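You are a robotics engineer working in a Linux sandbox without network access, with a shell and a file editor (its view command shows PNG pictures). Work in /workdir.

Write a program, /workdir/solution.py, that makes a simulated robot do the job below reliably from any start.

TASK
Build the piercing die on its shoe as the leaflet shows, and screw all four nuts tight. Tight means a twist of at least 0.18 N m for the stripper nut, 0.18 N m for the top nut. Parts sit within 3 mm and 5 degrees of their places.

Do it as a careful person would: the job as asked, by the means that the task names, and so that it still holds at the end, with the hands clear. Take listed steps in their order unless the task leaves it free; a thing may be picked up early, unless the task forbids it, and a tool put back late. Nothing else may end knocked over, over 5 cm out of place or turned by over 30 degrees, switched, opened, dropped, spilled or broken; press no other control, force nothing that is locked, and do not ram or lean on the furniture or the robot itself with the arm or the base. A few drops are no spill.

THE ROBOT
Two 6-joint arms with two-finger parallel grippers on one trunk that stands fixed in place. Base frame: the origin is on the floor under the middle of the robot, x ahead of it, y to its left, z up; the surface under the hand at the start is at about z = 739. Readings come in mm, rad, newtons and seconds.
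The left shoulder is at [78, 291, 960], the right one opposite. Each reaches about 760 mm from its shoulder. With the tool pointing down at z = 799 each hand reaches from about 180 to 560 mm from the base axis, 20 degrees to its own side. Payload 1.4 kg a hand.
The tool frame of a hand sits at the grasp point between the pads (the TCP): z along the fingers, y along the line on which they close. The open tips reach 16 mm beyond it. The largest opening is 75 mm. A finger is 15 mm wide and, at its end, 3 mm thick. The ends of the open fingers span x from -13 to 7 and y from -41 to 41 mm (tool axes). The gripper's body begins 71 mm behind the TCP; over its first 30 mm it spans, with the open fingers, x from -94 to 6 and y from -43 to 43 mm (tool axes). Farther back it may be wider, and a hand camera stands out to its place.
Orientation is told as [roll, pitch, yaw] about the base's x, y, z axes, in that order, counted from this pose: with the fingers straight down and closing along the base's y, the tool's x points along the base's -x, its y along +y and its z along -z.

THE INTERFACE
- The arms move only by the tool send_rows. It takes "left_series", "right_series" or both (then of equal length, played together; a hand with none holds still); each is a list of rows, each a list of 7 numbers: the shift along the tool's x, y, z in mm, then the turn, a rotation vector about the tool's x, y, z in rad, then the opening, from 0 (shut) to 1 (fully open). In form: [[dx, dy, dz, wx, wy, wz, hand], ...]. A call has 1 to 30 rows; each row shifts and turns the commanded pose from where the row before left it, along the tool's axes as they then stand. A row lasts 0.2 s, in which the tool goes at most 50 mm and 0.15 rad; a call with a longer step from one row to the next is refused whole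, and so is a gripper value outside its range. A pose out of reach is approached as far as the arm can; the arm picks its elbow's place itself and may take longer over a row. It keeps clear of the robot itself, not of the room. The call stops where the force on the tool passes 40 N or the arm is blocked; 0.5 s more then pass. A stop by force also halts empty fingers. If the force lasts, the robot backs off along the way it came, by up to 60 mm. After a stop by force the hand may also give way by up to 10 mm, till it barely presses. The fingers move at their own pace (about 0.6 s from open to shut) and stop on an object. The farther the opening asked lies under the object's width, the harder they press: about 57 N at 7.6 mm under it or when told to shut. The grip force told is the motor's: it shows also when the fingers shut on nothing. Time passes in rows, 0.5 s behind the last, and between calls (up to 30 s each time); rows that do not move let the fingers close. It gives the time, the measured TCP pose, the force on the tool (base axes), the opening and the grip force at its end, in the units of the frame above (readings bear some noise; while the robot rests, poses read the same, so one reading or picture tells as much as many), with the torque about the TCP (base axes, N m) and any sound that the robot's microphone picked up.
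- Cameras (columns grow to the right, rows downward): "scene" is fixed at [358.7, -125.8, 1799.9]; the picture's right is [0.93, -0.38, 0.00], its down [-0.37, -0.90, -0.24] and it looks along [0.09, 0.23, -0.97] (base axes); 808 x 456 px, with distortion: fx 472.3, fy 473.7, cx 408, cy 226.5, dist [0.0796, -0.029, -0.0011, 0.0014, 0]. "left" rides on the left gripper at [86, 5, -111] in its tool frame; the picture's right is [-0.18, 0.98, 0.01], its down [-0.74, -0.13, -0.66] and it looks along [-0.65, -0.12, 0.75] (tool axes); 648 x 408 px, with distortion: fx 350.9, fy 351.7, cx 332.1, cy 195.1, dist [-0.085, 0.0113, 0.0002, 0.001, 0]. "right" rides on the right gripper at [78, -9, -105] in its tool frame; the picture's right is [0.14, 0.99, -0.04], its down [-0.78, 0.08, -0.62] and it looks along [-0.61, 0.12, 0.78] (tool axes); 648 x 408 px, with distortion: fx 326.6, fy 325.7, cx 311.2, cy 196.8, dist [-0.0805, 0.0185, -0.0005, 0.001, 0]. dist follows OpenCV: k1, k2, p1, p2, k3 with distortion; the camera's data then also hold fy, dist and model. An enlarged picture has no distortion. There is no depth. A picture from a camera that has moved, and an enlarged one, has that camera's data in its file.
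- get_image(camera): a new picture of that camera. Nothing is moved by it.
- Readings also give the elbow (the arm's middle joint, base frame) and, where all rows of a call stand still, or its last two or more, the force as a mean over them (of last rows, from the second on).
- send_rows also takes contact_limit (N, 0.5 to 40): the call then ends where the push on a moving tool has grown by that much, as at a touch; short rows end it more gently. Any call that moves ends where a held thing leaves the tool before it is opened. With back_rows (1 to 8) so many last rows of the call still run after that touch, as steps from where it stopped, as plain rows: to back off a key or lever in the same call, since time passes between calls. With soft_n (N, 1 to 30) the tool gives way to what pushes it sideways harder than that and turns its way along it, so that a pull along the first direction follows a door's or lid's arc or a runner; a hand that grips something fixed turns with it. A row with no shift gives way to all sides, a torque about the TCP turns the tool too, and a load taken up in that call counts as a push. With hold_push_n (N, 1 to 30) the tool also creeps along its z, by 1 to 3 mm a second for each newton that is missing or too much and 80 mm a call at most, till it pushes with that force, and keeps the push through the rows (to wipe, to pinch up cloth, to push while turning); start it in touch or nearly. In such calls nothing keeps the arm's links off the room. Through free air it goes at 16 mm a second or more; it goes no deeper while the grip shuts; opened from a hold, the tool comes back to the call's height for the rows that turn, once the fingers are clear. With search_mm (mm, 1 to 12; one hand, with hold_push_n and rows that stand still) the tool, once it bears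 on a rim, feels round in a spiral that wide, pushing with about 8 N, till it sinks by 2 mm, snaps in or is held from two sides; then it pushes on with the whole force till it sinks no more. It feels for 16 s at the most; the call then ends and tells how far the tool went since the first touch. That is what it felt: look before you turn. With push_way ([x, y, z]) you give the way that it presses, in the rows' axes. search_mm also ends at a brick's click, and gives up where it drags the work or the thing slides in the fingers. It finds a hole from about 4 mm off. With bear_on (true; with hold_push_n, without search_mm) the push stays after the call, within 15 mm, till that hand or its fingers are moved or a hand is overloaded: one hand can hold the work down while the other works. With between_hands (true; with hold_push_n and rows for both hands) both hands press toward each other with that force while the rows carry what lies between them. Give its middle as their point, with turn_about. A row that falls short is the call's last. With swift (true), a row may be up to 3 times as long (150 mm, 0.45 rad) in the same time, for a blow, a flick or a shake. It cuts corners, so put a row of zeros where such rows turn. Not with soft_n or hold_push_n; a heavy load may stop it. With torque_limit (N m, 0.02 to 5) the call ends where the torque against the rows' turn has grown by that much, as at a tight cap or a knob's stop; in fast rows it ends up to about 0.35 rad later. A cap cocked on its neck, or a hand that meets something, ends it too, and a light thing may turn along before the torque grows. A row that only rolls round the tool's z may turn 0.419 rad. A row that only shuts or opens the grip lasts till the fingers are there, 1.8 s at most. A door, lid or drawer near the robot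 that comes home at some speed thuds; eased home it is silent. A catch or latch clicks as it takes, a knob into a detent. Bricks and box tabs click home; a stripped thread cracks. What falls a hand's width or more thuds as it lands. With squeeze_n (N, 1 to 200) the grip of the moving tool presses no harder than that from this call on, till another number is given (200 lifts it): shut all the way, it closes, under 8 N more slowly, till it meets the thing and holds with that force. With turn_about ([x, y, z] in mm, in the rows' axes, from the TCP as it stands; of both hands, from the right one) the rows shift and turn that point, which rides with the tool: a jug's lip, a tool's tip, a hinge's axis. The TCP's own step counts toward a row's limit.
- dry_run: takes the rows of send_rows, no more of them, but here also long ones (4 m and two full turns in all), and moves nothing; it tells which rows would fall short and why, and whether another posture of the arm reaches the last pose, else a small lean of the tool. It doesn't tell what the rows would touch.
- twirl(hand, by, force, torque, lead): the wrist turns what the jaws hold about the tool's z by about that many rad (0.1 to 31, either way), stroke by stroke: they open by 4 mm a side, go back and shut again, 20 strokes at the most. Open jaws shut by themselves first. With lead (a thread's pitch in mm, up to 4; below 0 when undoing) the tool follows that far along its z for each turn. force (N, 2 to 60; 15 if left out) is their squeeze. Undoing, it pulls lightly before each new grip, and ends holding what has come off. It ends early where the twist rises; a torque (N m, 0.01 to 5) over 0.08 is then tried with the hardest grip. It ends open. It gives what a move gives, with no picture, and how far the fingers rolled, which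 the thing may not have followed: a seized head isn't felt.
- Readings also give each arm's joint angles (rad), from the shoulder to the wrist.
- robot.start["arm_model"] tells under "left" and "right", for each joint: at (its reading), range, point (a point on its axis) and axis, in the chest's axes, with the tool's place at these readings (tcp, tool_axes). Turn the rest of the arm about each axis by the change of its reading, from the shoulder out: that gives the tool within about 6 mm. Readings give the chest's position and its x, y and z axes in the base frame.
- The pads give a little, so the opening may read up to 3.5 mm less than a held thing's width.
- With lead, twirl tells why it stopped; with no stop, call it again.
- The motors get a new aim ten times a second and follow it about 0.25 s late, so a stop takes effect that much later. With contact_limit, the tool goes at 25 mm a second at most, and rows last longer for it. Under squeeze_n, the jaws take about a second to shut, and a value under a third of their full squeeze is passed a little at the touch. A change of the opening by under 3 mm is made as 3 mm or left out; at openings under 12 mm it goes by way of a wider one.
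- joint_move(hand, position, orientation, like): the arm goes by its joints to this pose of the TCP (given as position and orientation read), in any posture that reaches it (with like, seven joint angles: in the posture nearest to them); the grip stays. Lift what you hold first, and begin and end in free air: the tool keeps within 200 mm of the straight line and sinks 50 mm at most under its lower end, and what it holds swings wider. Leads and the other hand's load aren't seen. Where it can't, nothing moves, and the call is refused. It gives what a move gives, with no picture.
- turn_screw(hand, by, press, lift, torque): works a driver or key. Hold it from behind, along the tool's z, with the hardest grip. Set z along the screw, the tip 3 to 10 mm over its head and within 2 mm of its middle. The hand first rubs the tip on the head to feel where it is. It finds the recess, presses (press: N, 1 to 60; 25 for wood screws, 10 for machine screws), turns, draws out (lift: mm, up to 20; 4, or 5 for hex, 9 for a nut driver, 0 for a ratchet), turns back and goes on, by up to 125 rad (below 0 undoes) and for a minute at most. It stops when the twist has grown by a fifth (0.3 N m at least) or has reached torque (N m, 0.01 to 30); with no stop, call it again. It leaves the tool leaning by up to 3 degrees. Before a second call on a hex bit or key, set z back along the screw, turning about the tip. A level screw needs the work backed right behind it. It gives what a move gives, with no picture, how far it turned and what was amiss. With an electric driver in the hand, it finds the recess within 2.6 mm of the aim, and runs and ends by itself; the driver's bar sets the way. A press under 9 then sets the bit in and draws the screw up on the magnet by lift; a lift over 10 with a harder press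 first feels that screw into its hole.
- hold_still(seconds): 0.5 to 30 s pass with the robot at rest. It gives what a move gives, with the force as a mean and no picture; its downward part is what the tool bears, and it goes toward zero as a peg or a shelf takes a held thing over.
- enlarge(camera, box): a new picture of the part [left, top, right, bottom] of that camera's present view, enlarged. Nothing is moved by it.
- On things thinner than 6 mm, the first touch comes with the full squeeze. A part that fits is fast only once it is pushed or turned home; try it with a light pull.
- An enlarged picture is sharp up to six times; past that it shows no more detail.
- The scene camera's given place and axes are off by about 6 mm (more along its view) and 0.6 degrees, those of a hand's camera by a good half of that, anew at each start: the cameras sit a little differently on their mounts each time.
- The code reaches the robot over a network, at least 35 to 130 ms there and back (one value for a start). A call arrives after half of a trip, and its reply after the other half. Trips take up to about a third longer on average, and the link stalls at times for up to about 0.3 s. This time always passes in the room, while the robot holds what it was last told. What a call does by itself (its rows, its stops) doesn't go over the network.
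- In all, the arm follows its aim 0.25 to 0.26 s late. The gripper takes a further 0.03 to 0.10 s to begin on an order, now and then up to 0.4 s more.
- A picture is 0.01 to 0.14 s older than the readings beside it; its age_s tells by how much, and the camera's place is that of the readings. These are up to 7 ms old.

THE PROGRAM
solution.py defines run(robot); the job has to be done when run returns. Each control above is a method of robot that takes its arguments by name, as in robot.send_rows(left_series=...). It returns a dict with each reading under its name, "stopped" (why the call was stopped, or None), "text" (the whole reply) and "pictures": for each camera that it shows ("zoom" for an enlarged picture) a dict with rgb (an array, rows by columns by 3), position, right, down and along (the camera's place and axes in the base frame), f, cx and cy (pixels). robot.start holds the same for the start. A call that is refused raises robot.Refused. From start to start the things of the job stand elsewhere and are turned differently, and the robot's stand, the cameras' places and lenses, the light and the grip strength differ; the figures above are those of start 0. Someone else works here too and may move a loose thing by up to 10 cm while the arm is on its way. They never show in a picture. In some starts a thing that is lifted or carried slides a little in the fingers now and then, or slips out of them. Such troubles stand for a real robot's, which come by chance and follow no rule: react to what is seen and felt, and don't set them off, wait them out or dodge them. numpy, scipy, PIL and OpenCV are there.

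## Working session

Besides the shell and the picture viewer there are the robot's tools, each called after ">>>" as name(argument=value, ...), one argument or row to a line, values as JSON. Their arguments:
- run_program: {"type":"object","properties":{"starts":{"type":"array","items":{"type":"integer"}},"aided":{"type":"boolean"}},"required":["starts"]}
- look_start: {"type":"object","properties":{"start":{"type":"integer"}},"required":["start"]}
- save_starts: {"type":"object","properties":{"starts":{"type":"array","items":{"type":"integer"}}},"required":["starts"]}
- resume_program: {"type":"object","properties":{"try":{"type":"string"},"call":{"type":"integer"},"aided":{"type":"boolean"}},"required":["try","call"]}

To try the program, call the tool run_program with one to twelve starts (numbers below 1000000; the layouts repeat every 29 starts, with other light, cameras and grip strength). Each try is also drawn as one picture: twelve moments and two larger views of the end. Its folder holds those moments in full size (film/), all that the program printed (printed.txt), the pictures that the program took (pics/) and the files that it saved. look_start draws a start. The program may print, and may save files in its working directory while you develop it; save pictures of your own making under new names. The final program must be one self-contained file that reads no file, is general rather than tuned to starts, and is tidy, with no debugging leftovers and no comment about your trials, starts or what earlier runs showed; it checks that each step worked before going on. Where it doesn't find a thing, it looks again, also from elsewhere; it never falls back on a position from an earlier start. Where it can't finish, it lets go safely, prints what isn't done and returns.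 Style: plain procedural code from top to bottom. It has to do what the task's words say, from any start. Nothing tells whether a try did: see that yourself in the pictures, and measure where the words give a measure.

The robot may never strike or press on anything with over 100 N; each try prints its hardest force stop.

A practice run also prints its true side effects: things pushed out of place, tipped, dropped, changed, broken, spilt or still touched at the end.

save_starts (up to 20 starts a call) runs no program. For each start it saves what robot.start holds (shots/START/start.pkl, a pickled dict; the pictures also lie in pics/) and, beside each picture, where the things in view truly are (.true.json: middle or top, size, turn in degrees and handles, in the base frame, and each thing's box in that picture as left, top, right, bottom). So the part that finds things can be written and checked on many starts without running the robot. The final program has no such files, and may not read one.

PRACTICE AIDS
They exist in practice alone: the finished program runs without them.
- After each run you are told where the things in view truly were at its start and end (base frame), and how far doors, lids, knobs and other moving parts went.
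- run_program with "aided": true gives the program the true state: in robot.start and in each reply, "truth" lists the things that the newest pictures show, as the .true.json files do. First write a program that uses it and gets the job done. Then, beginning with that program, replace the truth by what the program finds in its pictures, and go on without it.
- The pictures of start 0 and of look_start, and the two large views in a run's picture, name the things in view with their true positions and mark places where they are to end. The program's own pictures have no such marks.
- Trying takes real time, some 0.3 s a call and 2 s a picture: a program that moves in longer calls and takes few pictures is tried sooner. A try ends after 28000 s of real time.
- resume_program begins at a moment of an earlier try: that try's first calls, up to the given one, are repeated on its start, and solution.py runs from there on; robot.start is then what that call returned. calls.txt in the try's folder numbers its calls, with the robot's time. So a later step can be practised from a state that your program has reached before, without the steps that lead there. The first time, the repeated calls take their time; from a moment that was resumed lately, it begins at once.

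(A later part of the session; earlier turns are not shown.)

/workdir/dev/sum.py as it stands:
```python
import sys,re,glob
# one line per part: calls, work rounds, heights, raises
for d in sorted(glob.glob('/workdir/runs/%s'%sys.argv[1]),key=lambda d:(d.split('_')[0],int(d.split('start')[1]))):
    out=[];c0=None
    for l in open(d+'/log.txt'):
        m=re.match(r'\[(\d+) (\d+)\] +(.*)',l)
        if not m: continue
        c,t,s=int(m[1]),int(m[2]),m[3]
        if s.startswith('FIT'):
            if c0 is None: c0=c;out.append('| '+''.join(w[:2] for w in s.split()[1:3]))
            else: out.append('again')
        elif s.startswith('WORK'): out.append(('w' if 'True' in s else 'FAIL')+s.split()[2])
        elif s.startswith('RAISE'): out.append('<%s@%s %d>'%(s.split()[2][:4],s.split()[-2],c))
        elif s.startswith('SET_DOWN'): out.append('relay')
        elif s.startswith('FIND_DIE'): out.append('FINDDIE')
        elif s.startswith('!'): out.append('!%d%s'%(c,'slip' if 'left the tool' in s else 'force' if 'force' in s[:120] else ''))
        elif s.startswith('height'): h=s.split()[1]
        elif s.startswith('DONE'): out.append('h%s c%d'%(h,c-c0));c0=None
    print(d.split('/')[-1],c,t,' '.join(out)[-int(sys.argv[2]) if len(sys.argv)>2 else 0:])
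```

>>> run_program(
  starts=[0,1,2,3,6,8,9,12,13,16,18,19],
  aided=true,
)

```text
start 0: the program ran to its end; ended at 994 s after 725 calls; force stops 0; side effects: ds top nut is still touched; picture: runs/038_start0/film.png
truly, at the start (base frame, mm): die shoe middle [528.0, 78.0, 763.0], turned -95.0 degrees; stripper plate middle [517.0, -80.0, 760.0], turned 4.0 degrees; punch plate middle [630.0, 145.0, 756.0], turned 122.0 degrees; backing plate middle [510.0, 333.0, 749.0], turned 68.0 degrees; die button middle [425.0, -243.0, 747.0], turned 170.0 degrees; strip guide middle [426.0, 40.0, 745.0], turned -30.0 degrees; guide pillar middle [651.0, 398.0, 793.0], turned 52.0 degrees; die spring middle [494.0, 433.0, 764.0], turned 163.0 degrees; headed punch middle [648.0, -103.0, 777.0], turned -88.0 degrees; die button middle [584.0, 9.0, 747.0], turned 97.0 degrees; strip guide middle [456.0, 235.0, 745.0], turned -69.0 degrees; guide pillar middle [664.0, 346.0, 793.0], turned 75.0 degrees; die spring middle [392.0, 134.0, 764.0], turned 178.0 degrees; headed punch middle [674.0, -146.0, 777.0], turned 170.0 degrees; stripper nut middle [344.0, 106.0, 746.0], turned -18.0 degrees; top nut middle [362.0, -50.0, 746.0], turned 112.0 degrees
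truly, at the end (base frame, mm): die shoe middle [528.0, 78.0, 763.0], turned -96.0 degrees; punch plate middle [528.0, 77.0, 828.0], turned -97.0 degrees; backing plate middle [528.0, 77.0, 837.0], turned 83.0 degrees; die button middle [425.0, -243.0, 747.0], turned 170.0 degrees; guide pillar middle [535.0, 143.0, 789.0], turned -27.0 degrees; die spring middle [521.0, 12.0, 786.0], turned 96.0 degrees; die button middle [584.0, 9.0, 747.0], turned 97.0 degrees; strip guide middle [532.0, 113.0, 767.0], turned 84.0 degrees; guide pillar middle [521.0, 12.0, 789.0], turned 59.0 degrees; stripper nut middle [344.0, 106.0, 746.0], turned -18.0 degrees; top nut middle [533.0, 113.0, 845.0], turned -178.0 degrees; stripper nut middle [543.0, 218.0, 746.0], turned 37.0 degrees; top nut middle [431.0, 120.0, 746.0], turned -142.0 degrees; stripper rest middle [513.0, -92.0, 748.0], turned 179.0 degrees; punch block middle [661.0, -124.0, 753.0], turned -60.0 degrees; pillar block middle [656.0, 371.0, 753.0], turned -77.0 degrees
EXC RuntimeError: dev time limit

start 1: the program ran to its end; ended at 1031 s after 679 calls; force stops 0; side effects: none; picture: runs/038_start1/film.png
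truly, at the start (base frame, mm): die shoe middle [478.0, 29.0, 772.0], turned -98.0 degrees; stripper plate middle [359.0, 146.0, 767.0], turned 123.0 degrees; punch plate middle [610.0, 1.0, 765.0], turned -74.0 degrees; backing plate middle [418.0, -158.0, 758.0], turned -121.0 degrees; die button middle [349.0, 251.0, 756.0], turned 77.0 degrees; strip guide middle [688.0, -301.0, 753.0], turned -91.0 degrees; guide pillar middle [470.0, 257.0, 803.0], turned 179.0 degrees; die spring middle [686.0, 268.0, 773.0], turned 18.0 degrees; headed punch middle [550.0, -126.0, 786.0], turned 175.0 degrees; die button middle [532.0, -271.0, 756.0], turned -31.0 degrees; strip guide middle [348.0, -11.0, 753.0], turned -64.0 degrees; guide pillar middle [458.0, 203.0, 803.0], turned -19.0 degrees; die spring middle [400.0, -292.0, 773.0], turned -80.0 degrees; headed punch middle [551.0, -177.0, 786.0], turned 142.0 degrees; stripper nut middle [279.0, 129.0, 755.0], turned -143.0 degrees; top nut middle [489.0, -244.0, 755.0], turned 142.0 degrees
truly, at the end (base frame, mm): die shoe middle [479.0, 29.0, 772.0], turned -98.0 degrees; stripper plate middle [479.0, 30.0, 785.0], turned 82.0 degrees; punch plate middle [479.0, 30.0, 838.0], turned 81.0 degrees; backing plate middle [478.0, 30.0, 847.0], turned -99.0 degrees; die button middle [349.0, 251.0, 756.0], turned 77.0 degrees; guide pillar middle [469.0, -37.0, 799.0], turned 165.0 degrees; die spring middle [469.0, -37.0, 795.0], turned 1.0 degrees; die button middle [532.0, -271.0, 756.0], turned -31.0 degrees; guide pillar middle [489.0, 96.0, 799.0], turned -135.0 degrees; stripper nut middle [279.0, 129.0, 755.0], turned -143.0 degrees; top nut middle [489.0, -244.0, 755.0], turned 142.0 degrees; stripper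 nut middle [314.0, -63.0, 755.0], turned -137.0 degrees; top nut middle [485.0, 66.0, 856.0], turned -161.0 degrees; clamp nut middle [418.0, 525.0, 755.0], turned 133.0 degrees; flanged bush middle [314.0, -671.0, 761.0], turned -95.0 degrees; tee bolt middle [493.0, 548.0, 782.0], turned -58.0 degrees
The die is built and its four nuts are tight.

start 2: the program ran to its end; ended at 1071 s after 751 calls; force stops 0; side effects: none; picture: runs/038_start2/film.png
truly, at the start (base frame, mm): die shoe middle [484.0, -43.0, 765.0], turned -85.0 degrees; stripper plate middle [516.0, 104.0, 759.0], turned -65.0 degrees; punch plate middle [644.0, -89.0, 757.0], turned -72.0 degrees; backing plate middle [340.0, -462.0, 750.0], turned -102.0 degrees; die button middle [543.0, -256.0, 748.0], turned 100.0 degrees; strip guide middle [413.0, 167.0, 745.0], turned 28.0 degrees; guide pillar middle [628.0, 111.0, 797.0], turned 141.0 degrees; die spring middle [555.0, -112.0, 766.0], turned -20.0 degrees; headed punch middle [475.0, -323.0, 779.0], turned 3.0 degrees; die button middle [347.0, 163.0, 748.0], turned 55.0 degrees; strip guide middle [386.0, -127.0, 745.0], turned 115.0 degrees; guide pillar middle [628.0, 54.0, 797.0], turned 132.0 degrees; die spring middle [497.0, -198.0, 766.0], turned -63.0 degrees; headed punch middle [478.0, -376.0, 779.0], turned -53.0 degrees; stripper nut middle [348.0, 56.0, 747.0], turned -143.0 degrees; top nut middle [331.0, -288.0, 747.0], turned 66.0 degrees
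truly, at the end (base frame, mm): die shoe middle [484.0, -44.0, 765.0], turned -85.0 degrees; stripper plate middle [485.0, -44.0, 778.0], turned -85.0 degrees; punch plate middle [484.0, -44.0, 834.0], turned -87.0 degrees; backing plate middle [485.0, -43.0, 843.0], turned 93.0 degrees; die button middle [543.0, -256.0, 748.0], turned 100.0 degrees; strip guide middle [481.0, -5.0, 768.0], turned -85.0 degrees; guide pillar middle [489.0, -114.0, 792.0], turned 117.0 degrees; die spring middle [479.0, 27.0, 789.0], turned 25.0 degrees; die button middle [347.0, 163.0, 748.0], turned 55.0 degrees; strip guide middle [487.0, -82.0, 768.0], turned 95.0 degrees; guide pillar middle [480.0, 27.0, 792.0], turned 79.0 degrees; die spring middle [489.0, -114.0, 789.0], turned 112.0 degrees; stripper nut middle [348.0, 56.0, 747.0], turned -143.0 degrees; top nut middle [331.0, -288.0, 747.0], turned 66.0 degrees; stripper nut middle [352.0, 206.0, 747.0], turned 180.0 degrees; top nut middle [486.0, -82.0, 852.0], turned 170.0 degrees
The die is built and its four nuts are tight.

start 3: the program ran to its end; ended at 1112 s after 787 calls; force stops 0; side effects: ds top is still touched; picture: runs/038_start3/film.png
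truly, at the start (base frame, mm): die shoe middle [490.0, 39.0, 767.0], turned 86.0 degrees; stripper plate middle [344.0, -201.0, 763.0], turned -71.0 degrees; punch plate middle [594.0, 9.0, 760.0], turned -105.0 degrees; backing plate middle [482.0, 255.0, 752.0], turned -85.0 degrees; die button middle [638.0, -67.0, 750.0], turned -170.0 degrees; strip guide middle [360.0, 68.0, 748.0], turned -47.0 degrees; guide pillar middle [628.0, 239.0, 798.0], turned -27.0 degrees; die spring middle [692.0, 315.0, 768.0], turned -149.0 degrees; headed punch middle [606.0, -170.0, 781.0], turned 49.0 degrees; die button middle [370.0, 287.0, 750.0], turned 123.0 degrees; strip guide middle [331.0, 343.0, 748.0], turned 77.0 degrees; guide pillar middle [628.0, 183.0, 798.0], turned 141.0 degrees; die spring middle [401.0, -90.0, 768.0], turned 1.0 degrees; headed punch middle [617.0, -221.0, 781.0], turned 43.0 degrees; stripper nut middle [374.0, 180.0, 749.0], turned -159.0 degrees; top nut middle [334.0, -279.0, 749.0], turned 76.0 degrees
truly, at the end (base frame, mm): die shoe middle [490.0, 39.0, 767.0], turned 86.0 degrees; stripper plate middle [491.0, 39.0, 780.0], turned -94.0 degrees; punch plate middle [499.0, 40.0, 860.0], turned -94.0 degrees; backing plate middle [482.0, 255.0, 752.0], turned -85.0 degrees; die button middle [638.0, -67.0, 750.0], turned -170.0 degrees; strip guide middle [488.0, 1.0, 771.0], turned -93.0 degrees; guide pillar middle [495.0, 107.0, 794.0], turned -95.0 degrees; die spring middle [486.0, -30.0, 791.0], turned 176.0 degrees; headed punch middle [606.0, -170.0, 781.0], turned 49.0 degrees; die button middle [370.0, 287.0, 750.0], turned 123.0 degrees; strip guide middle [493.0, 76.0, 771.0], turned 86.0 degrees; guide pillar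 middle [487.0, -30.0, 794.0], turned 165.0 degrees; die spring middle [495.0, 107.0, 791.0], turned 25.0 degrees; headed punch middle [617.0, -221.0, 781.0], turned 43.0 degrees; top nut middle [334.0, -279.0, 749.0], turned 76.0 degrees; stripper nut middle [398.0, 24.0, 749.0], turned 40.0 degrees
EXC RuntimeError: dev time limit

start 6: the program ran to its end; ended at 1222 s after 748 calls; force stops 0; side effects: none; picture: runs/038_start6/film.png
truly, at the start (base frame, mm): die shoe middle [447.0, 16.0, 760.0], turned -90.0 degrees; stripper plate middle [265.0, -49.0, 756.0], turned 81.0 degrees; punch plate middle [560.0, 66.0, 753.0], turned 107.0 degrees; backing plate middle [432.0, 226.0, 746.0], turned -53.0 degrees; die button middle [268.0, -210.0, 744.0], turned 76.0 degrees; strip guide middle [459.0, 369.0, 742.0], turned 139.0 degrees; guide pillar middle [524.0, 296.0, 788.0], turned 133.0 degrees; die spring middle [591.0, 188.0, 761.0], turned -136.0 degrees; headed punch middle [575.0, -152.0, 772.0], turned 37.0 degrees; die button middle [385.0, -282.0, 744.0], turned 174.0 degrees; strip guide middle [343.0, 126.0, 742.0], turned 94.0 degrees; guide pillar middle [542.0, 248.0, 788.0], turned -56.0 degrees; die spring middle [491.0, -153.0, 761.0], turned 145.0 degrees; headed punch middle [577.0, -200.0, 772.0], turned -178.0 degrees; stripper nut middle [385.0, 24.0, 744.0], turned 21.0 degrees; top nut middle [407.0, -147.0, 744.0], turned -77.0 degrees
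truly, at the end (base frame, mm): die shoe middle [447.0, 16.0, 760.0], turned -90.0 degrees; stripper plate middle [447.0, 16.0, 772.0], turned 91.0 degrees; punch plate middle [446.0, 16.0, 821.0], turned 91.0 degrees; backing plate middle [432.0, 226.0, 746.0], turned -53.0 degrees; die button middle [268.0, -210.0, 744.0], turned 76.0 degrees; guide pillar middle [446.0, 79.0, 784.0], turned -91.0 degrees; headed punch middle [493.0, 42.0, 742.0], turned 161.0 degrees; die button middle [385.0, -282.0, 744.0], turned 174.0 degrees; guide pillar middle [447.0, -46.0, 784.0], turned -89.0 degrees; headed punch middle [446.0, 28.0, 798.0], turned -134.0 degrees; stripper nut middle [385.0, 24.0, 744.0], turned 21.0 degrees; top nut middle [407.0, -147.0, 744.0], turned -77.0 degrees; stripper nut middle [330.0, -196.0, 744.0], turned -175.0 degrees; top nut middle [241.0, 173.0, 744.0], turned -79.0 degrees; clamp nut middle [317.0, 479.0, 744.0], turned 57.0 degrees; stepped packer middle [410.0, 508.0, 760.0], turned -139.0 degrees
Stopped because a fallen headed punch cannot be stood up. Not fitted: 2 x die button, 2 x stripper nut, 1 x headed punch, 1 x backing plate, 2 x top nut.

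start 8: the program ran to its end; ended at 900 s after 780 calls; force stops 0; side effects: ds punch is still touched; picture: runs/038_start8/film.png
truly, at the start (base frame, mm): die shoe middle [471.0, 46.0, 772.0], turned -95.0 degrees; stripper plate middle [405.0, -132.0, 768.0], turned -152.0 degrees; punch plate middle [613.0, 174.0, 765.0], turned -108.0 degrees; backing plate middle [462.0, 226.0, 758.0], turned -96.0 degrees; die button middle [381.0, 102.0, 756.0], turned -77.0 degrees; strip guide middle [325.0, 161.0, 754.0], turned -147.0 degrees; guide pillar middle [592.0, 368.0, 801.0], turned -112.0 degrees; die spring middle [340.0, 104.0, 773.0], turned -59.0 degrees; headed punch middle [523.0, -135.0, 785.0], turned -86.0 degrees; die button middle [321.0, -141.0, 756.0], turned 124.0 degrees; strip guide middle [382.0, 197.0, 754.0], turned -110.0 degrees; guide pillar middle [616.0, 321.0, 801.0], turned 174.0 degrees; die spring middle [587.0, 9.0, 773.0], turned 117.0 degrees; headed punch middle [547.0, -178.0, 785.0], turned -14.0 degrees; stripper nut middle [352.0, 420.0, 755.0], turned -89.0 degrees; top nut middle [375.0, 318.0, 755.0], turned -99.0 degrees
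truly, at the end (base frame, mm): die shoe middle [472.0, 47.0, 772.0], turned -95.0 degrees; stripper plate middle [472.0, 47.0, 784.0], turned -95.0 degrees; punch plate middle [474.0, 48.0, 835.0], turned -95.0 degrees; backing plate middle [462.0, 226.0, 758.0], turned -96.0 degrees; die button middle [381.0, 102.0, 756.0], turned -77.0 degrees; strip guide middle [469.0, 12.0, 775.0], turned -96.0 degrees; guide pillar middle [479.0, 111.0, 797.0], turned 156.0 degrees; die spring middle [479.0, 111.0, 794.0], turned -74.0 degrees; headed punch middle [460.0, 48.0, 842.0], turned -44.0 degrees; die button middle [321.0, -141.0, 756.0], turned 124.0 degrees; strip guide middle [475.0, 82.0, 775.0], turned 85.0 degrees; guide pillar middle [467.0, -16.0, 797.0], turned 111.0 degrees; die spring middle [467.0, -16.0, 794.0], turned 152.0 degrees; headed punch middle [547.0, -177.0, 785.0], turned -15.0 degrees; stripper nut middle [352.0, 420.0, 755.0], turned -89.0 degrees; top nut middle [375.0, 318.0, 755.0], turned -99.0 degrees
EXC RuntimeError: dev time limit

start 9: the program ran to its end; ended at 998 s after 744 calls; force stops 0; side effects: none; picture: runs/038_start9/film.png
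truly, at the start (base frame, mm): die shoe middle [403.0, 14.0, 760.0], turned 3.0 degrees; stripper plate middle [344.0, -199.0, 755.0], turned -40.0 degrees; punch plate middle [583.0, 55.0, 753.0], turned 69.0 degrees; backing plate middle [456.0, 234.0, 745.0], turned -121.0 degrees; die button middle [715.0, 276.0, 743.0], turned -171.0 degrees; strip guide middle [275.0, 137.0, 740.0], turned 22.0 degrees; guide pillar middle [542.0, 270.0, 792.0], turned 157.0 degrees; die spring middle [447.0, 81.0, 761.0], turned 61.0 degrees; headed punch middle [518.0, -219.0, 775.0], turned 102.0 degrees; die button middle [418.0, -323.0, 743.0], turned 35.0 degrees; strip guide middle [386.0, 93.0, 740.0], turned 58.0 degrees; guide pillar middle [543.0, 211.0, 792.0], turned 167.0 degrees; die spring middle [597.0, -238.0, 761.0], turned 55.0 degrees; headed punch middle [531.0, -272.0, 775.0], turned 58.0 degrees; stripper nut middle [497.0, -127.0, 742.0], turned -170.0 degrees; top nut middle [279.0, 231.0, 742.0], turned 158.0 degrees
truly, at the end (base frame, mm): die shoe middle [404.0, 14.0, 760.0], turned 3.0 degrees; stripper plate middle [404.0, 14.0, 774.0], turned 3.0 degrees; punch plate middle [403.0, 14.0, 830.0], turned 2.0 degrees; backing plate middle [403.0, 14.0, 840.0], turned -178.0 degrees; die button middle [715.0, 276.0, 743.0], turned -171.0 degrees; strip guide middle [365.0, 12.0, 764.0], turned 3.0 degrees; guide pillar middle [474.0, 17.0, 788.0], turned 131.0 degrees; die spring middle [474.0, 17.0, 785.0], turned 83.0 degrees; headed punch middle [416.0, 15.0, 804.0], turned -21.0 degrees; die button middle [418.0, -323.0, 743.0], turned 35.0 degrees; strip guide middle [442.0, 16.0, 764.0], turned 3.0 degrees; guide pillar middle [332.0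, 11.0, 788.0], turned 149.0 degrees; die spring middle [332.0, 11.0, 785.0], turned 146.0 degrees; headed punch middle [390.0, 14.0, 804.0], turned 92.0 degrees; stripper nut middle [497.0, -127.0, 742.0], turned -170.0 degrees; top nut middle [279.0, 231.0, 742.0], turned 158.0 degrees
The die is built and its four nuts are tight.

start 12: the program ran to its end; ended at 931 s after 674 calls; force stops 0; side effects: none; picture: runs/038_start12/film.png
truly, at the start (base frame, mm): die shoe middle [416.0, -55.0, 767.0], turned -80.0 degrees; stripper plate middle [594.0, -194.0, 760.0], turned -8.0 degrees; punch plate middle [662.0, -65.0, 759.0], turned -82.0 degrees; backing plate middle [580.0, -3.0, 751.0], turned 103.0 degrees; die button middle [401.0, 242.0, 749.0], turned 157.0 degrees; strip guide middle [399.0, 83.0, 747.0], turned 64.0 degrees; guide pillar middle [649.0, 188.0, 799.0], turned 138.0 degrees; die spring middle [420.0, 327.0, 768.0], turned 176.0 degrees; headed punch middle [639.0, -280.0, 781.0], turned -15.0 degrees; die button middle [476.0, 232.0, 749.0], turned -115.0 degrees; strip guide middle [441.0, -185.0, 747.0], turned 70.0 degrees; guide pillar middle [666.0, 133.0, 799.0], turned 145.0 degrees; die spring middle [554.0, -316.0, 768.0], turned -132.0 degrees; headed punch middle [650.0, -333.0, 781.0], turned -115.0 degrees; stripper nut middle [457.0, -231.0, 748.0], turned 144.0 degrees; top nut middle [645.0, 61.0, 748.0], turned 138.0 degrees
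truly, at the end (base frame, mm): die shoe middle [416.0, -56.0, 767.0], turned -80.0 degrees; stripper plate middle [417.0, -56.0, 780.0], turned 100.0 degrees; punch plate middle [416.0, -56.0, 836.0], turned 98.0 degrees; backing plate middle [416.0, -56.0, 846.0], turned 98.0 degrees; die button middle [401.0, 242.0, 749.0], turned 157.0 degrees; strip guide middle [423.0, -94.0, 770.0], turned 100.0 degrees; guide pillar middle [427.0, -126.0, 795.0], turned 101.0 degrees; die spring middle [405.0, 15.0, 791.0], turned 154.0 degrees; die button middle [476.0, 232.0, 749.0], turned -115.0 degrees; guide pillar middle [405.0, 14.0, 795.0], turned 76.0 degrees; die spring middle [427.0, -126.0, 791.0], turned -53.0 degrees; stripper nut middle [457.0, -231.0, 748.0], turned 144.0 degrees; top nut middle [645.0, 61.0, 748.0], turned 138.0 degrees; stripper nut middle [376.0, -457.0, 748.0], turned -135.0 degrees; top nut middle [422.0, -94.0, 855.0], turned -116.0 degrees; slotted strap middle [486.0, 500.0, 747.0], turned -104.0 degrees
The die is built and its four nuts are tight.

start 13: the program ran to its end; ended at 1180 s after 837 calls; force stops 0; side effects: the hand isn't clear of ds backing; picture: runs/038_start13/film.png
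truly, at the start (base frame, mm): die shoe middle [451.0, -37.0, 765.0], turned -64.0 degrees; stripper plate middle [456.0, 174.0, 760.0], turned 84.0 degrees; punch plate middle [560.0, 9.0, 758.0], turned 109.0 degrees; backing plate middle [285.0, 60.0, 750.0], turned 152.0 degrees; die button middle [418.0, -196.0, 748.0], turned -101.0 degrees; strip guide middle [423.0, 283.0, 745.0], turned 47.0 degrees; guide pillar middle [568.0, 218.0, 797.0], turned -24.0 degrees; die spring middle [337.0, 134.0, 766.0], turned -82.0 degrees; headed punch middle [556.0, -238.0, 780.0], turned 74.0 degrees; die button middle [311.0, 256.0, 748.0], turned 36.0 degrees; strip guide middle [373.0, -323.0, 745.0], turned 102.0 degrees; guide pillar middle [575.0, 160.0, 797.0], turned -179.0 degrees; die spring middle [266.0, -388.0, 766.0], turned 165.0 degrees; headed punch middle [549.0, -292.0, 780.0], turned 124.0 degrees; stripper nut middle [349.0, 87.0, 747.0], turned -140.0 degrees; top nut middle [352.0, 211.0, 747.0], turned -133.0 degrees
truly, at the end (base frame, mm): die shoe middle [425.0, -23.0, 765.0], turned -66.0 degrees; stripper plate middle [425.0, -23.0, 779.0], turned 114.0 degrees; punch plate middle [425.0, -24.0, 835.0], turned 113.0 degrees; backing plate middle [425.0, -24.0, 845.0], turned 113.0 degrees; die button middle [418.0, -196.0, 748.0], turned -101.0 degrees; strip guide middle [409.0, 12.0, 769.0], turned -65.0 degrees; guide pillar middle [453.0, -88.0, 793.0], turned -63.0 degrees; die spring middle [396.0, 42.0, 790.0], turned -18.0 degrees; headed punch middle [420.0, -12.0, 809.0], turned -107.0 degrees; die button middle [311.0, 256.0, 748.0], turned 36.0 degrees; strip guide middle [440.0, -58.0, 769.0], turned 114.0 degrees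; guide pillar middle [396.0, 42.0, 793.0], turned 131.0 degrees; die spring middle [453.0, -88.0, 790.0], turned -6.0 degrees; stripper nut middle [349.0, 87.0, 747.0], turned -140.0 degrees; top nut middle [352.0, 211.0, 747.0], turned -133.0 degrees; stripper nut middle [358.0, -3.0, 747.0], turned 94.0 degrees
EXC RuntimeError: dev time limit

start 16: the program ran to its end; ended at 979 s after 726 calls; force stops 0; side effects: none; picture: runs/038_start16/film.png
truly, at the start (base frame, mm): die shoe middle [480.0, 69.0, 774.0], turned -87.0 degrees; stripper plate middle [497.0, 254.0, 770.0], turned -99.0 degrees; punch plate middle [636.0, 119.0, 766.0], turned 92.0 degrees; backing plate middle [322.0, -11.0, 759.0], turned 89.0 degrees; die button middle [361.0, 223.0, 757.0], turned -151.0 degrees; strip guide middle [287.0, 85.0, 755.0], turned -152.0 degrees; guide pillar middle [577.0, 296.0, 803.0], turned 18.0 degrees; die spring middle [437.0, 472.0, 774.0], turned -102.0 degrees; headed punch middle [468.0, -225.0, 787.0], turned 69.0 degrees; die button middle [336.0, -299.0, 757.0], turned 59.0 degrees; strip guide middle [314.0, -110.0, 755.0], turned 124.0 degrees; guide pillar middle [566.0, 244.0, 803.0], turned -82.0 degrees; die spring middle [408.0, 108.0, 774.0], turned -7.0 degrees; headed punch middle [480.0, -274.0, 787.0], turned -21.0 degrees; stripper nut middle [398.0, 352.0, 756.0], turned 59.0 degrees; top nut middle [422.0, -98.0, 756.0], turned -8.0 degrees
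truly, at the end (base frame, mm): die shoe middle [481.0, 69.0, 774.0], turned -87.0 degrees; stripper plate middle [481.0, 70.0, 786.0], turned -87.0 degrees; punch plate middle [481.0, 70.0, 838.0], turned -88.0 degrees; backing plate middle [481.0, 70.0, 847.0], turned 92.0 degrees; die button middle [361.0, 223.0, 757.0], turned -151.0 degrees; strip guide middle [479.0, 105.0, 777.0], turned 93.0 degrees; guide pillar middle [478.0, 135.0, 799.0], turned -57.0 degrees; die spring middle [484.0, 4.0, 796.0], turned -169.0 degrees; headed punch middle [480.0, 82.0, 814.0], turned 61.0 degrees; die button middle [336.0, -299.0, 757.0], turned 59.0 degrees; strip guide middle [483.0, 33.0, 777.0], turned 93.0 degrees; guide pillar middle [484.0, 4.0, 799.0], turned -113.0 degrees; die spring middle [478.0, 136.0, 796.0], turned -13.0 degrees; headed punch middle [481.0, 58.0, 814.0], turned 42.0 degrees; stripper nut middle [398.0, 352.0, 756.0], turned 59.0 degrees; top nut middle [482.0, 34.0, 855.0], turned -155.0 degrees
The die is built and its four nuts are tight.

start 18: the program ran to its end; ended at 903 s after 644 calls; force stops 0; side effects: none; picture: runs/038_start18/film.png
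truly, at the start (base frame, mm): die shoe middle [453.0, -14.0, 764.0], turned -90.0 degrees; stripper plate middle [459.0, 129.0, 758.0], turned -148.0 degrees; punch plate middle [577.0, -45.0, 756.0], turned -55.0 degrees; backing plate middle [344.0, -59.0, 749.0], turned -121.0 degrees; die button middle [553.0, 335.0, 747.0], turned -129.0 degrees; strip guide middle [380.0, 230.0, 744.0], turned -102.0 degrees; guide pillar middle [564.0, 162.0, 794.0], turned -98.0 degrees; die spring middle [429.0, 351.0, 764.0], turned -114.0 degrees; headed punch middle [468.0, -213.0, 777.0], turned -23.0 degrees; die button middle [329.0, -254.0, 747.0], turned 126.0 degrees; strip guide middle [437.0, -362.0, 744.0], turned 157.0 degrees; guide pillar middle [552.0, 107.0, 794.0], turned -140.0 degrees; die spring middle [331.0, -189.0, 764.0], turned -55.0 degrees; headed punch middle [480.0, -264.0, 777.0], turned -22.0 degrees; stripper nut middle [319.0, 102.0, 746.0], turned 50.0 degrees; top nut middle [359.0, -359.0, 746.0], turned 173.0 degrees
truly, at the end (base frame, mm): die shoe middle [453.0, -14.0, 764.0], turned -90.0 degrees; stripper plate middle [454.0, -14.0, 777.0], turned 90.0 degrees; punch plate middle [453.0, -14.0, 831.0], turned -91.0 degrees; backing plate middle [453.0, -14.0, 840.0], turned -92.0 degrees; die button middle [553.0, 335.0, 747.0], turned -129.0 degrees; strip guide middle [453.0, 23.0, 767.0], turned 90.0 degrees; guide pillar middle [454.0, 54.0, 790.0], turned -164.0 degrees; die spring middle [454.0, 55.0, 787.0], turned -125.0 degrees; die button middle [329.0, -254.0, 747.0], turned 126.0 degrees; guide pillar middle [452.0, -82.0, 790.0], turned -165.0 degrees; stripper nut middle [319.0, 102.0, 746.0], turned 50.0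 degrees; top nut middle [359.0, -359.0, 746.0], turned 173.0 degrees; stripper nut middle [541.0, -221.0, 746.0], turned 70.0 degrees; top nut middle [454.0, 23.0, 848.0], turned 141.0 degrees; clamp nut middle [400.0, 510.0, 745.0], turned 102.0 degrees; flanged bush middle [296.0, -648.0, 753.0], turned -99.0 degrees
The die is built and its four nuts are tight.

start 19: the program ran to its end; ended at 897 s after 626 calls; force stops 0; side effects: none; picture: runs/038_start19/film.png
truly, at the start (base frame, mm): die shoe middle [283.0, 177.0, 761.0], turned -28.0 degrees; stripper plate middle [411.0, 302.0, 757.0], turned -80.0 degrees; punch plate middle [472.0, 158.0, 754.0], turned -148.0 degrees; backing plate middle [319.0, -274.0, 748.0], turned 29.0 degrees; die button middle [350.0, 308.0, 746.0], turned -84.0 degrees; strip guide middle [364.0, -159.0, 743.0], turned 178.0 degrees; guide pillar middle [477.0, 365.0, 789.0], turned -69.0 degrees; die spring middle [222.0, 355.0, 762.0], turned -125.0 degrees; headed punch middle [481.0, -12.0, 774.0], turned -99.0 degrees; die button middle [470.0, 50.0, 746.0], turned -94.0 degrees; strip guide middle [568.0, 278.0, 743.0], turned -87.0 degrees; guide pillar middle [494.0, 317.0, 789.0], turned -167.0 degrees; die spring middle [433.0, -277.0, 762.0], turned -176.0 degrees; headed punch middle [491.0, -58.0, 774.0], turned 149.0 degrees; stripper nut middle [485.0, -225.0, 745.0], turned -44.0 degrees; top nut middle [202.0, 313.0, 745.0], turned 122.0 degrees
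truly, at the end (base frame, mm): die shoe middle [283.0, 177.0, 761.0], turned -28.0 degrees; stripper plate middle [282.0, 177.0, 773.0], turned -28.0 degrees; punch plate middle [282.0, 177.0, 822.0], turned 151.0 degrees; backing plate middle [282.0, 177.0, 831.0], turned 151.0 degrees; die button middle [350.0, 308.0, 746.0], turned -84.0 degrees; guide pillar middle [337.0, 148.0, 786.0], turned -54.0 degrees; die spring middle [337.0, 148.0, 783.0], turned 143.0 degrees; die button middle [470.0, 50.0, 746.0], turned -94.0 degrees; strip guide middle [253.0, 193.0, 764.0], turned 152.0 degrees; guide pillar middle [228.0, 207.0, 786.0], turned 45.0 degrees; die spring middle [228.0, 207.0, 783.0], turned -26.0 degrees; stripper nut middle [485.0, -225.0, 745.0], turned -44.0 degrees; top nut middle [202.0, 313.0, 745.0], turned 122.0 degrees; stripper nut middle [399.0, -101.0, 745.0], turned -143.0 degrees; top nut middle [312.0, 161.0, 838.0], turned -34.0 degrees; stepped packer middle [385.0, 581.0, 759.0], turned -29.0 degrees
The die is built and its four nuts are tight.
```

```bash
cd /workdir && python3 dev/sum.py '038*'; for d in runs/038*; do echo $d $(grep -h "^\[.*SURVEY" $d/log.txt | sed 's/.*lacking//') $(grep -h "CHECKPOINT survey" $d/log.txt) $(tail -1 $d/log.txt); done
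```

```text
038_start0 727 994 | stgu w16 h0.23 c35 | stgu w16 h-0.87 c36 | stpl relay w15 h0.19 c61 | gupi w12 h0.76 c31 | gupi w11 h0.55 c36 | disp w16 h2.42 c36 | disp w22 h-1.39 c40 | pupl relay w9 h0.12 c50 | hepu w26 h1.06 c55 | hepu w14 h1.43 c40 | bapl w12 h0.58 c33 | tonu w9
038_start1 679 1031 | stgu w12 h0.43 c32 | stgu relay w19 h0.13 c61 | stpl w11 h0.11 c34 | gupi w10 h1.76 c30 | gupi w11 h1.18 c31 | disp w17 h-0.09 c38 | disp w17 h0.61 c38 | pupl relay w9 h0.74 c56 | hepu w15 h1.25 c41 | hepu w15 h1.2 c37 | bapl <Miss@locate 523> again w11 h0.32 c44 | tonu w13 h0.57 c117
038_start2 751 1071 FINDDIE | stgu w16 h-0.27 c35 | stgu w13 h0.35 c34 | stpl <Unfi@grip_part 202> again w27 h0.44 c65 | gupi w12 h0.65 c34 | gupi w22 h1.16 c49 | disp w19 h-2.33 c39 | disp <Miss@locate 383> again <Miss@locate 394> again w16 h1.08 c60 | pupl relay w9 h0.4 c54 | hepu w14 h1.37 c40 | hepu w18 h1.22 c42 | bapl w13 h0.57 c34 | tonu w9 h0.55 c143
038_start3 788 1112 | stgu w13 h0.1 c31 | stgu !165slip <Miss@play 165> again w13 h0.38 c53 | stpl w12 h0.22 c33 | gupi w12 h1.39 c37 | gupi w12 <Unfi@inspect 309> again w13 h0.87 c71 | disp w16 h-2.1 c44 | disp w17 h1.04 c40 | pupl relay FAIL26 FAIL26 FAIL26 <Unfi@insert 558> relay again FAIL27 FAIL27 FAIL27 <Unfi@insert 679> relay again FAIL26 FAIL26
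038_start6 748 1222 | stgu <Miss@locate 173> again w18 h0.13 c46 | stgu w12 h0.05 c32 | stpl w11 h0.36 c32 | gupi w12 h2.0 c32 | gupi w14 h0.62 c32 | disp w15 h0.72 c36 | disp w15 h-0.38 c37 | pupl w9 h-0.07 c33 | hepu w15 h1.18 c43 | hepu FAIL14 FAIL68 w16 <Miss@height_on_axis 634> <Miss@height_on_axis 635> again <Unfi@choose_grasp 747> again <Unfi@choose_grasp 747> again <Unfi@choose_grasp 747> again <Unfi@choose_grasp 747> again <Unfi@choose_grasp 747> <Unfi@build 747>
038_start8 781 900 | stgu w13 h-0.13 c32 | stgu w12 h0.16 c38 | stpl w11 h0.22 c32 | gupi w9 h1.16 c34 | gupi w13 h0.82 c32 | disp w16 h1.55 c36 | disp w19 h-1.42 c39 | pupl relay w10 h0.59 c50 | hepu FAIL116 FAIL121
038_start9 744 998 | stgu <Miss@locate 123> again w13 h-0.14 c40 | stgu w13 h-0.1 c31 | stpl w11 h-0.43 c33 | gupi w14 h0.56 c34 | gupi w13 h0.33 c37 | disp w16 h3.64 c34 | disp w16 h-3.5 c41 | pupl relay FAIL45 w10 h0.68 c102 | hepu FAIL43 w15 h2.18 c89 | hepu w15 h2.3 c42 | bapl w11 h0.69 c34 | tonu w6 h0.25 c107
038_start12 674 931 | stgu w12 h0.15 c39 | stgu w16 h-0.04 c36 | stpl <Miss@locate 198> again w11 h-0.18 c46 | gupi w10 h0.59 c31 | gupi FAIL7 w11 h0.74 c47 | disp w17 h0.29 c40 | disp w16 h0.74 c37 | pupl relay w9 h1.12 c53 | hepu w14 h1.47 c42 | hepu w14 h1.28 c42 | bapl w12 h0.42 c36 | tonu w6 h0.37 c105
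038_start13 839 1180 <Unfi@travel 6> | stgu w13 h0.1 c35 | stgu w13 h-0.15 c40 | stpl w15 h0.13 c37 | gupi w13 h-0.03 c32 | gupi w11 h-0.03 c31 | disp w20 h2.05 c39 | disp w16 h-2.07 c38 | pupl FAIL39 FAIL43 FINDDIE FAIL27 <Unfi@insert 597> relay again w9 h0.59 c217 | hepu w18 h1.25 c41 | hepu w18 h1.53 c41 | bapl w12 h0.7 c32 | tonu w9
038_start16 726 979 | stgu !129slip <Miss@play 129> again w15 h0.33 c52 | stgu w15 h0.17 c33 | stpl w11 h0.03 c31 | gupi w16 h0.69 c37 | gupi w11 h0.89 c30 | disp w16 h0.8 c36 | disp w16 h-0.04 c38 | pupl relay !406slip <Miss@play 406> again w10 h-0.37 c65 | hepu w15 h1.26 c38 | hepu w26 h1.87 c51 | bapl w14 h0.69 c36 | tonu w6 h1.55 c159
038_start18 644 903 | stgu w12 h0.04 c30 | stgu w12 h-0.17 c32 | stpl w11 h0.58 c36 | gupi w10 h0.84 c28 | gupi w14 h0.68 c33 | disp w20 h0.2 c39 | disp w20 h1.26 c40 | pupl relay w13 h0.81 c57 | hepu w18 h1.47 c44 | hepu w15 h1.45 c40 | bapl w12 h0.53 c32 | tonu w7 h0.49 c113
038_start19 626 897 | stgu w16 h1.23 c36 | stgu w14 h0.2 c35 | stpl w11 h0.01 c32 | gupi w10 h0.48 c29 | gupi w17 h0.97 c43 | disp w15 h1.07 c33 | disp w17 h-0.31 c38 | pupl w9 h0.45 c31 | hepu w14 h1.82 c37 | hepu w14 h1.16 c39 | bapl w11 h0.43 c33 | tonu w6 h0.12 c122
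runs/038_start0 [] [119 209] CHECKPOINT survey call 119 [727 994] end cpu 90.32 wall 3347.64 MB 160
runs/038_start1 [] [119 218] CHECKPOINT survey call 119 [679 1031] end cpu 89.47 wall 2646.18 MB 169
runs/038_start12 [] [119 202] CHECKPOINT survey call 119 [674 931] end cpu 86.62 wall 2535.89 MB 171
runs/038_start13 [] [170 323] CHECKPOINT survey call 170 [839 1180] end cpu 151.91 wall 3303.75 MB 158
runs/038_start16 [] [119 206] CHECKPOINT survey call 119 [726 979] end cpu 97.56 wall 2740.71 MB 230
runs/038_start18 [] [119 209] CHECKPOINT survey call 119 [644 903] end cpu 90.28 wall 2519.73 MB 178
runs/038_start19 [] [117 207] CHECKPOINT survey call 117 [626 897] end cpu 89.03 wall 3079.41 MB 182
runs/038_start2 [] [121 218] CHECKPOINT survey call 121 [751 1071] end cpu 107.74 wall 2928.76 MB 171
runs/038_start3 [] [119 219] CHECKPOINT survey call 119 [788 1112] end cpu 106.11 wall 3300.28 MB 234
runs/038_start6 [] [169 318] CHECKPOINT survey call 169 [748 1222] end cpu 251.15 wall 2654.72 MB 256
runs/038_start8 [] [118 214] CHECKPOINT survey call 118 [781 900] end cpu 99.84 wall 3300.51 MB 164
runs/038_start9 [] [119 205] CHECKPOINT survey call 119 [744 998] end cpu 97.83 wall 2946.92 MB 256
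```

```bash
cd /workdir && awk -F'[][ ]' '$2>=455 && $2<=525' runs/038_start3/log.txt | cut -c1-190
```

```text
[455 689]    steer 1 [-0.2  1.2  0.7  0.3 -0.   0.2]
[456 689]    fit [313] punch plate share 0.59 233 d [-2.88  0.43  0.65 -0.   -0.   -0.19]
[458 691]    steer 2 [-0.2  1.   0.1  0.2  0.1 -0. ]
[459 693]   gripped 51.3 of 51.88 punch plate(370,-97,-1.1 y-180 l0)
[461 694]    fit [314] punch plate share 0.61 220 d [-1.36 -0.5   0.27 -0.32 -0.21 -0.25]
[462 699]    travel left (443,36,865 y-95 t20) miss [ 0.2  3.1 -3.6  0.6  0.2  0.4]
[463 699]    fit [315] shoe share 0.62 142 d [ 2.85  0.15 -0.04 -0.27  0.5  -0.13]
[463 699]    fit [316] shoe share 0.63 142 d [ 2.86  0.15 -0.05 -0.29  0.51 -0.16]
[463 699]    fit [317] shoe share 0.62 142 d [ 2.86  0.16 -0.05 -0.27  0.48 -0.12]
[464 699]    fit [318] punch plate share 0.59 219 d [ 0.56  1.02  0.66  0.02 -0.52 -0.13]
[466 702]    fit [319] shoe share 0.77 34 d [-2.36 -0.08  0.14 -0.21  0.52 -0.16]
[468 706]    fit [320] punch plate share 0.54 218 d [ 0.22  0.87  0.33 -0.05 -0.05  0.15]
[468 706]    fit [321] punch plate share 0.54 218 d [ 0.23  0.88  0.35 -0.04 -0.06  0.16]
[468 706]    fit [322] punch plate share 0.22 208 d [ 0.98  5.57 -2.39  2.3  -0.67  0.23]
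[468 706]    fit [323] punch plate share 0.2 227 d [-0.44 -2.91  3.87 -1.96  1.42  0.27]
[468 706]    fit [324] punch plate share 0.15 206 d [-2.36  8.45 -6.79  5.14  0.12 -1.  ]
[468 706]    fit [325] punch plate share 0.08 236 d [-0.64 -6.49  7.14 -4.34 -0.43 -0.19]
[468 706]   miss [  0.2   1.  -32.4   0.1  -0.   -0.1] axis [  0.1   0.  -33.2] push 0.0 ERR [-7.5  0.1  2.8] tilt 1
[470 708]    fit [326] punch plate share 0.54 219 d [-0.16  0.63  0.44 -0.02 -0.16  0.03]
[470 708]   miss [ -1.2  -0.4 -25.9   0.4   0.4   0.1] axis [ -1.2   0.1 -25.5] push 10.9 ERR [-8.2 -1.3  0.4] tilt 1
[472 711]    fit [327] punch plate share 0.55 222 d [ 0.26  0.66  0.57 -0.32  0.21 -0.1 ]
[472 711]   miss [ -0.4   0.1 -25.9   0.4   0.2   0. ] axis [ -0.4   0.1 -25.9] push 10.83 ERR [-7.9 -1.8  0.3] tilt 1
[474 713]    fit [328] punch plate share 0.57 220 d [-0.04  0.84  0.37  0.17 -0.05  0.03]
[474 713]   miss [ -0.6  -0.4 -25.9   0.4   0.4   0.2] axis [ -0.5   0.1 -25.5] push 9.67 ERR [-7.8 -1.3  0.4] tilt 1
[476 716]    fit [329] punch plate share 0.52 222 d [-0.01  0.37  0.66 -0.15  0.08 -0.02]
[476 716]   miss [  1.6  -0.6 -26.2   0.3  -0.5   0. ] axis [  1.6  -0.2 -25.9] push 10.09 ERR [-7.7 -0.2  0.6] tilt 1
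[478 718]    fit [330] punch plate share 0.53 222 d [ 0.18  0.67  0.37  0.   -0.08 -0.03]
[478 718]   miss [  0.3   1.  -26.2   0.3   0.2   0.1] axis [  0.2  -0.  -27. ] push 10.11 ERR [-8.6 -0.7  0.6] tilt 1
[480 721]    fit [331] punch plate share 0.54 222 d [ 0.18  0.52  0.55 -0.08 -0.06  0.01]
[480 721]   miss [ -2.1   0.8 -26.5   0.3   0.1   0.1] axis [ -2.2   0.3 -26.9] push 9.47 ERR [-8.2 -0.4  0.9] tilt 1
[482 724]    fit [332] punch plate share 0.52 221 d [-0.07  0.74  0.33  0.16  0.15 -0.01]
[482 724]   miss [ -0.6  -0.1 -25.9   0.4   0.5   0.2] axis [ -0.6   0.1 -25.8] push 10.06 ERR [-7.8 -0.6  0.4] tilt 0
[484 726]    fit [333] punch plate share 0.55 222 d [-0.02  0.45  0.85 -0.09 -0.06 -0.05]
[484 726]   miss [  2.8   1.8 -26.2   0.3  -0.4   0.1] axis [  2.5  -0.3 -27.9] push 8.36 ERR [-8.8 -0.6  0.6] tilt 1
[486 729]    fit [334] punch plate share 0.52 222 d [ 0.15  0.81 -0.12 -0.14  0.18  0.01]
[486 729]   miss [ -1.6  -0.  -26.    0.2  -0.3  -0. ] axis [ -1.6   0.2 -25.8] push 10.69 ERR [-8.6 -0.6  0.4] tilt 1
[488 731]    fit [335] punch plate share 0.51 222 d [ 0.18  0.43  0.82 -0.1   0.   -0.02]
[488 731]   miss [  0.3  -1.4 -26.    0.3  -0.   -0.3] axis [  0.5  -0.1 -25. ] push 7.0 ERR [-7.6 -0.3  0.5] tilt 1
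[490 734]    fit [336] punch plate share 0.55 222 d [ 0.05  0.77  0.48 -0.13 -0.03  0.03]
[490 734]   miss [ -0.4   1.5 -26.    0.3   0.1   0.1] axis [ -0.6   0.1 -27.1] push 10.96 ERR [-8.9 -1.2  0.4] tilt 1
[492 737]    fit [337] punch plate share 0.56 222 d [ 0.02  0.66  0.2  -0.2  -0.07 -0.06]
[492 737]   miss [ -1.3  -2.4 -25.9   0.4   0.2   0.1] axis [ -1.    0.1 -23.9] push 10.74 ERR [-8.1 -0.3  0.4] tilt 1
[492 737]   WORK False 26
[494 739]    fit [338] punch plate share 0.54 221 d [ 0.49  0.6   0.8   0.11 -0.22  0.08]
[494 739]    fit [339] punch plate share 0.54 221 d [ 0.5   0.61  0.81  0.11 -0.24  0.08]
[494 739]    fit [340] punch plate share 0.25 213 d [ 0.72  3.61 -3.11  1.42  0.01 -0.07]
[494 739]    fit [341] punch plate share 0.18 226 d [-0.76 -3.85  3.77 -2.35  2.73  0.68]
[494 739]    fit [342] punch plate share 0.14 203 d [ 0.62  6.39 -7.76  3.82 -0.02 -0.45]
[494 739]    fit [343] punch plate share 0.14 233 d [-0.51 -7.14  7.12 -4.9   0.12  0.17]
[495 741]    travel left (443,36,865 y-96 t19) miss [-2.2  1.2 -2.4  0.2  0.3  0.3]
[496 741]    fit [344] shoe share 0.66 134 d [ 0.93 -1.21  0.24 -0.22  0.59 -0.05]
[496 741]    fit [345] shoe share 0.65 134 d [ 0.93 -1.2   0.25 -0.22  0.6  -0.05]
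[496 741]    fit [346] shoe share 0.66 134 d [ 0.94 -1.21  0.23 -0.21  0.59 -0.05]
[497 741]    fit [347] punch plate share 0.52 221 d [-0.    0.54  0.39 -0.03  0.02 -0.06]
[497 741]    fit [348] punch plate share 0.53 221 d [-0.01  0.55  0.4  -0.02  0.04 -0.07]
[497 741]    fit [349] punch plate share 0.19 207 d [ 0.87  6.5  -1.4   3.61 -1.08  0.03]
[497 741]    fit [350] punch plate share 0.14 219 d [ 0.49  6.45 -7.01  3.63 -0.22 -0.02]
[497 741]    fit [351] punch plate share 0.1 199 d [-5.92  8.47 -8.33  4.47 -0.74 -1.05]
[497 741]    fit [352] punch plate share 0.11 235 d [-0.94 -6.75  6.83 -4.63  1.04 -0.2 ]
[499 744]    fit [353] shoe share 0.82 53 d [-2.07 -0.96 -1.83 -0.31  1.44  0.07]
[501 748]    fit [354] punch plate share 0.56 222 d [-0.1   0.11  0.39  0.01 -0.06  0.03]
[501 748]   miss [ -0.9   0.2 -31.9  -0.    0.4   0.2] axis [ -0.9   0.1 -32. ] push 0.0 ERR [-10.8   1.    5.6] tilt 2
[503 750]    fit [355] punch plate share 0.56 222 d [ 0.05  0.63 -0.07 -0.01  0.32 -0.02]
[503 750]   miss [  0.3   0.2 -27.8   0.1   0.1   0.1] axis [  0.3  -0.  -28. ] push 13.36 ERR [-10.9   1.    3.4] tilt 2
[505 753]    fit [356] punch plate share 0.55 222 d [ 0.08  0.28  0.17  0.16 -0.03 -0.07]
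[505 753]   miss [ -2.6  -0.3 -27.8   0.2   0.6  -0.1] axis [ -2.5   0.3 -27.3] push 11.87 ERR [-9.1  2.6  3.5] tilt 1
[507 755]    fit [357] punch plate share 0.56 222 d [-0.26  0.18  0.61 -0.   -0.01 -0.02]
[507 755]   miss [  1.4   0.1 -28.2   0.1   0.2   0. ] axis [  1.3  -0.2 -28.4] push 7.58 ERR [-10.    1.    2.7] tilt 2
[509 758]    fit [358] punch plate share 0.57 222 d [0.04 0.1  0.18 0.03 0.01 0.02]
[509 758]   miss [  0.8   0.2 -28.3   0.1  -0.4  -0.1] axis [  0.8  -0.1 -28.5] push 6.62 ERR [-10.3   2.    3.8] tilt 2
[511 760]    fit [359] punch plate share 0.56 222 d [ 0.16  0.76  0.05  0.04 -0.05  0.  ]
[511 760]   miss [ -0.4   1.2 -27.7   0.1   0.4   0.1] axis [ -0.6   0.1 -28.6] push 12.71 ERR [-10.3   1.    3.3] tilt 1
[513 763]    fit [360] punch plate share 0.56 222 d [0.11 0.25 0.58 0.17 0.09 0.07]
[513 763]   miss [ -3.    1.3 -28.3   0.    0.4   0. ] axis [ -3.1   0.4 -29. ] push 6.9 ERR [-10.6   2.1   4. ] tilt 1
[515 765]    fit [361] punch plate share 0.56 222 d [-0.15  0.33  0.31 -0.09 -0.19 -0.02]
[515 765]   miss [ -0.5  -0.2 -28.    0.1   0.4   0.2] axis [ -0.4   0.1 -27.8] push 12.62 ERR [-10.3   1.5   3.6] tilt 1
[517 768]    fit [362] punch plate share 0.53 222 d [ 0.39  0.51  0.03  0.03  0.13 -0.02]
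[517 768]   miss [  2.1   0.3 -27.9   0.1  -0.   -0.1] axis [  2.   -0.3 -28.4] push 11.24 ERR [-10.6   0.8   3.5] tilt 2
[519 771]    fit [363] punch plate share 0.56 224 d [ 0.01  0.21  0.48 -0.12  0.18 -0.04]
[519 771]   miss [ -0.2  -1.2 -28.2   0.   -0.5   0. ] axis [ -0.1  -0.  -27.2] push 12.52 ERR [-10.2   2.4   3.8] tilt 2
[521 773]    fit [364] punch plate share 0.55 222 d [-0.12  0.43  0.17  0.1  -0.03  0.  ]
[521 773]   miss [  1.   -1.  -27.9   0.1   0.4   0.2] axis [  1.1  -0.2 -27.3] push 9.84 ERR [-9.7  1.1  2.5] tilt 1
[523 776]    fit [365] punch plate share 0.55 222 d [ 0.02  0.65  0.47 -0.09 -0.03  0.05]
[523 776]   miss [  0.2   1.9 -28.3   0.   -0.3   0. ] axis [ -0.1   0.  -29.9] push 10.42 ERR [-10.7   0.3   3.9] tilt 2
[525 778]    fit [366] punch plate share 0.57 223 d [-0.06  0.54  0.35 -0.04  0.   -0.04]
[525 778]   miss [ -1.2  -2.1 -27.9   0.1   0.2   0. ] axis [ -0.8   0.1 -26.2] push 8.73 ERR [-9.6  1.3  2.6] tilt 2
[525 778]   WORK False 26
```

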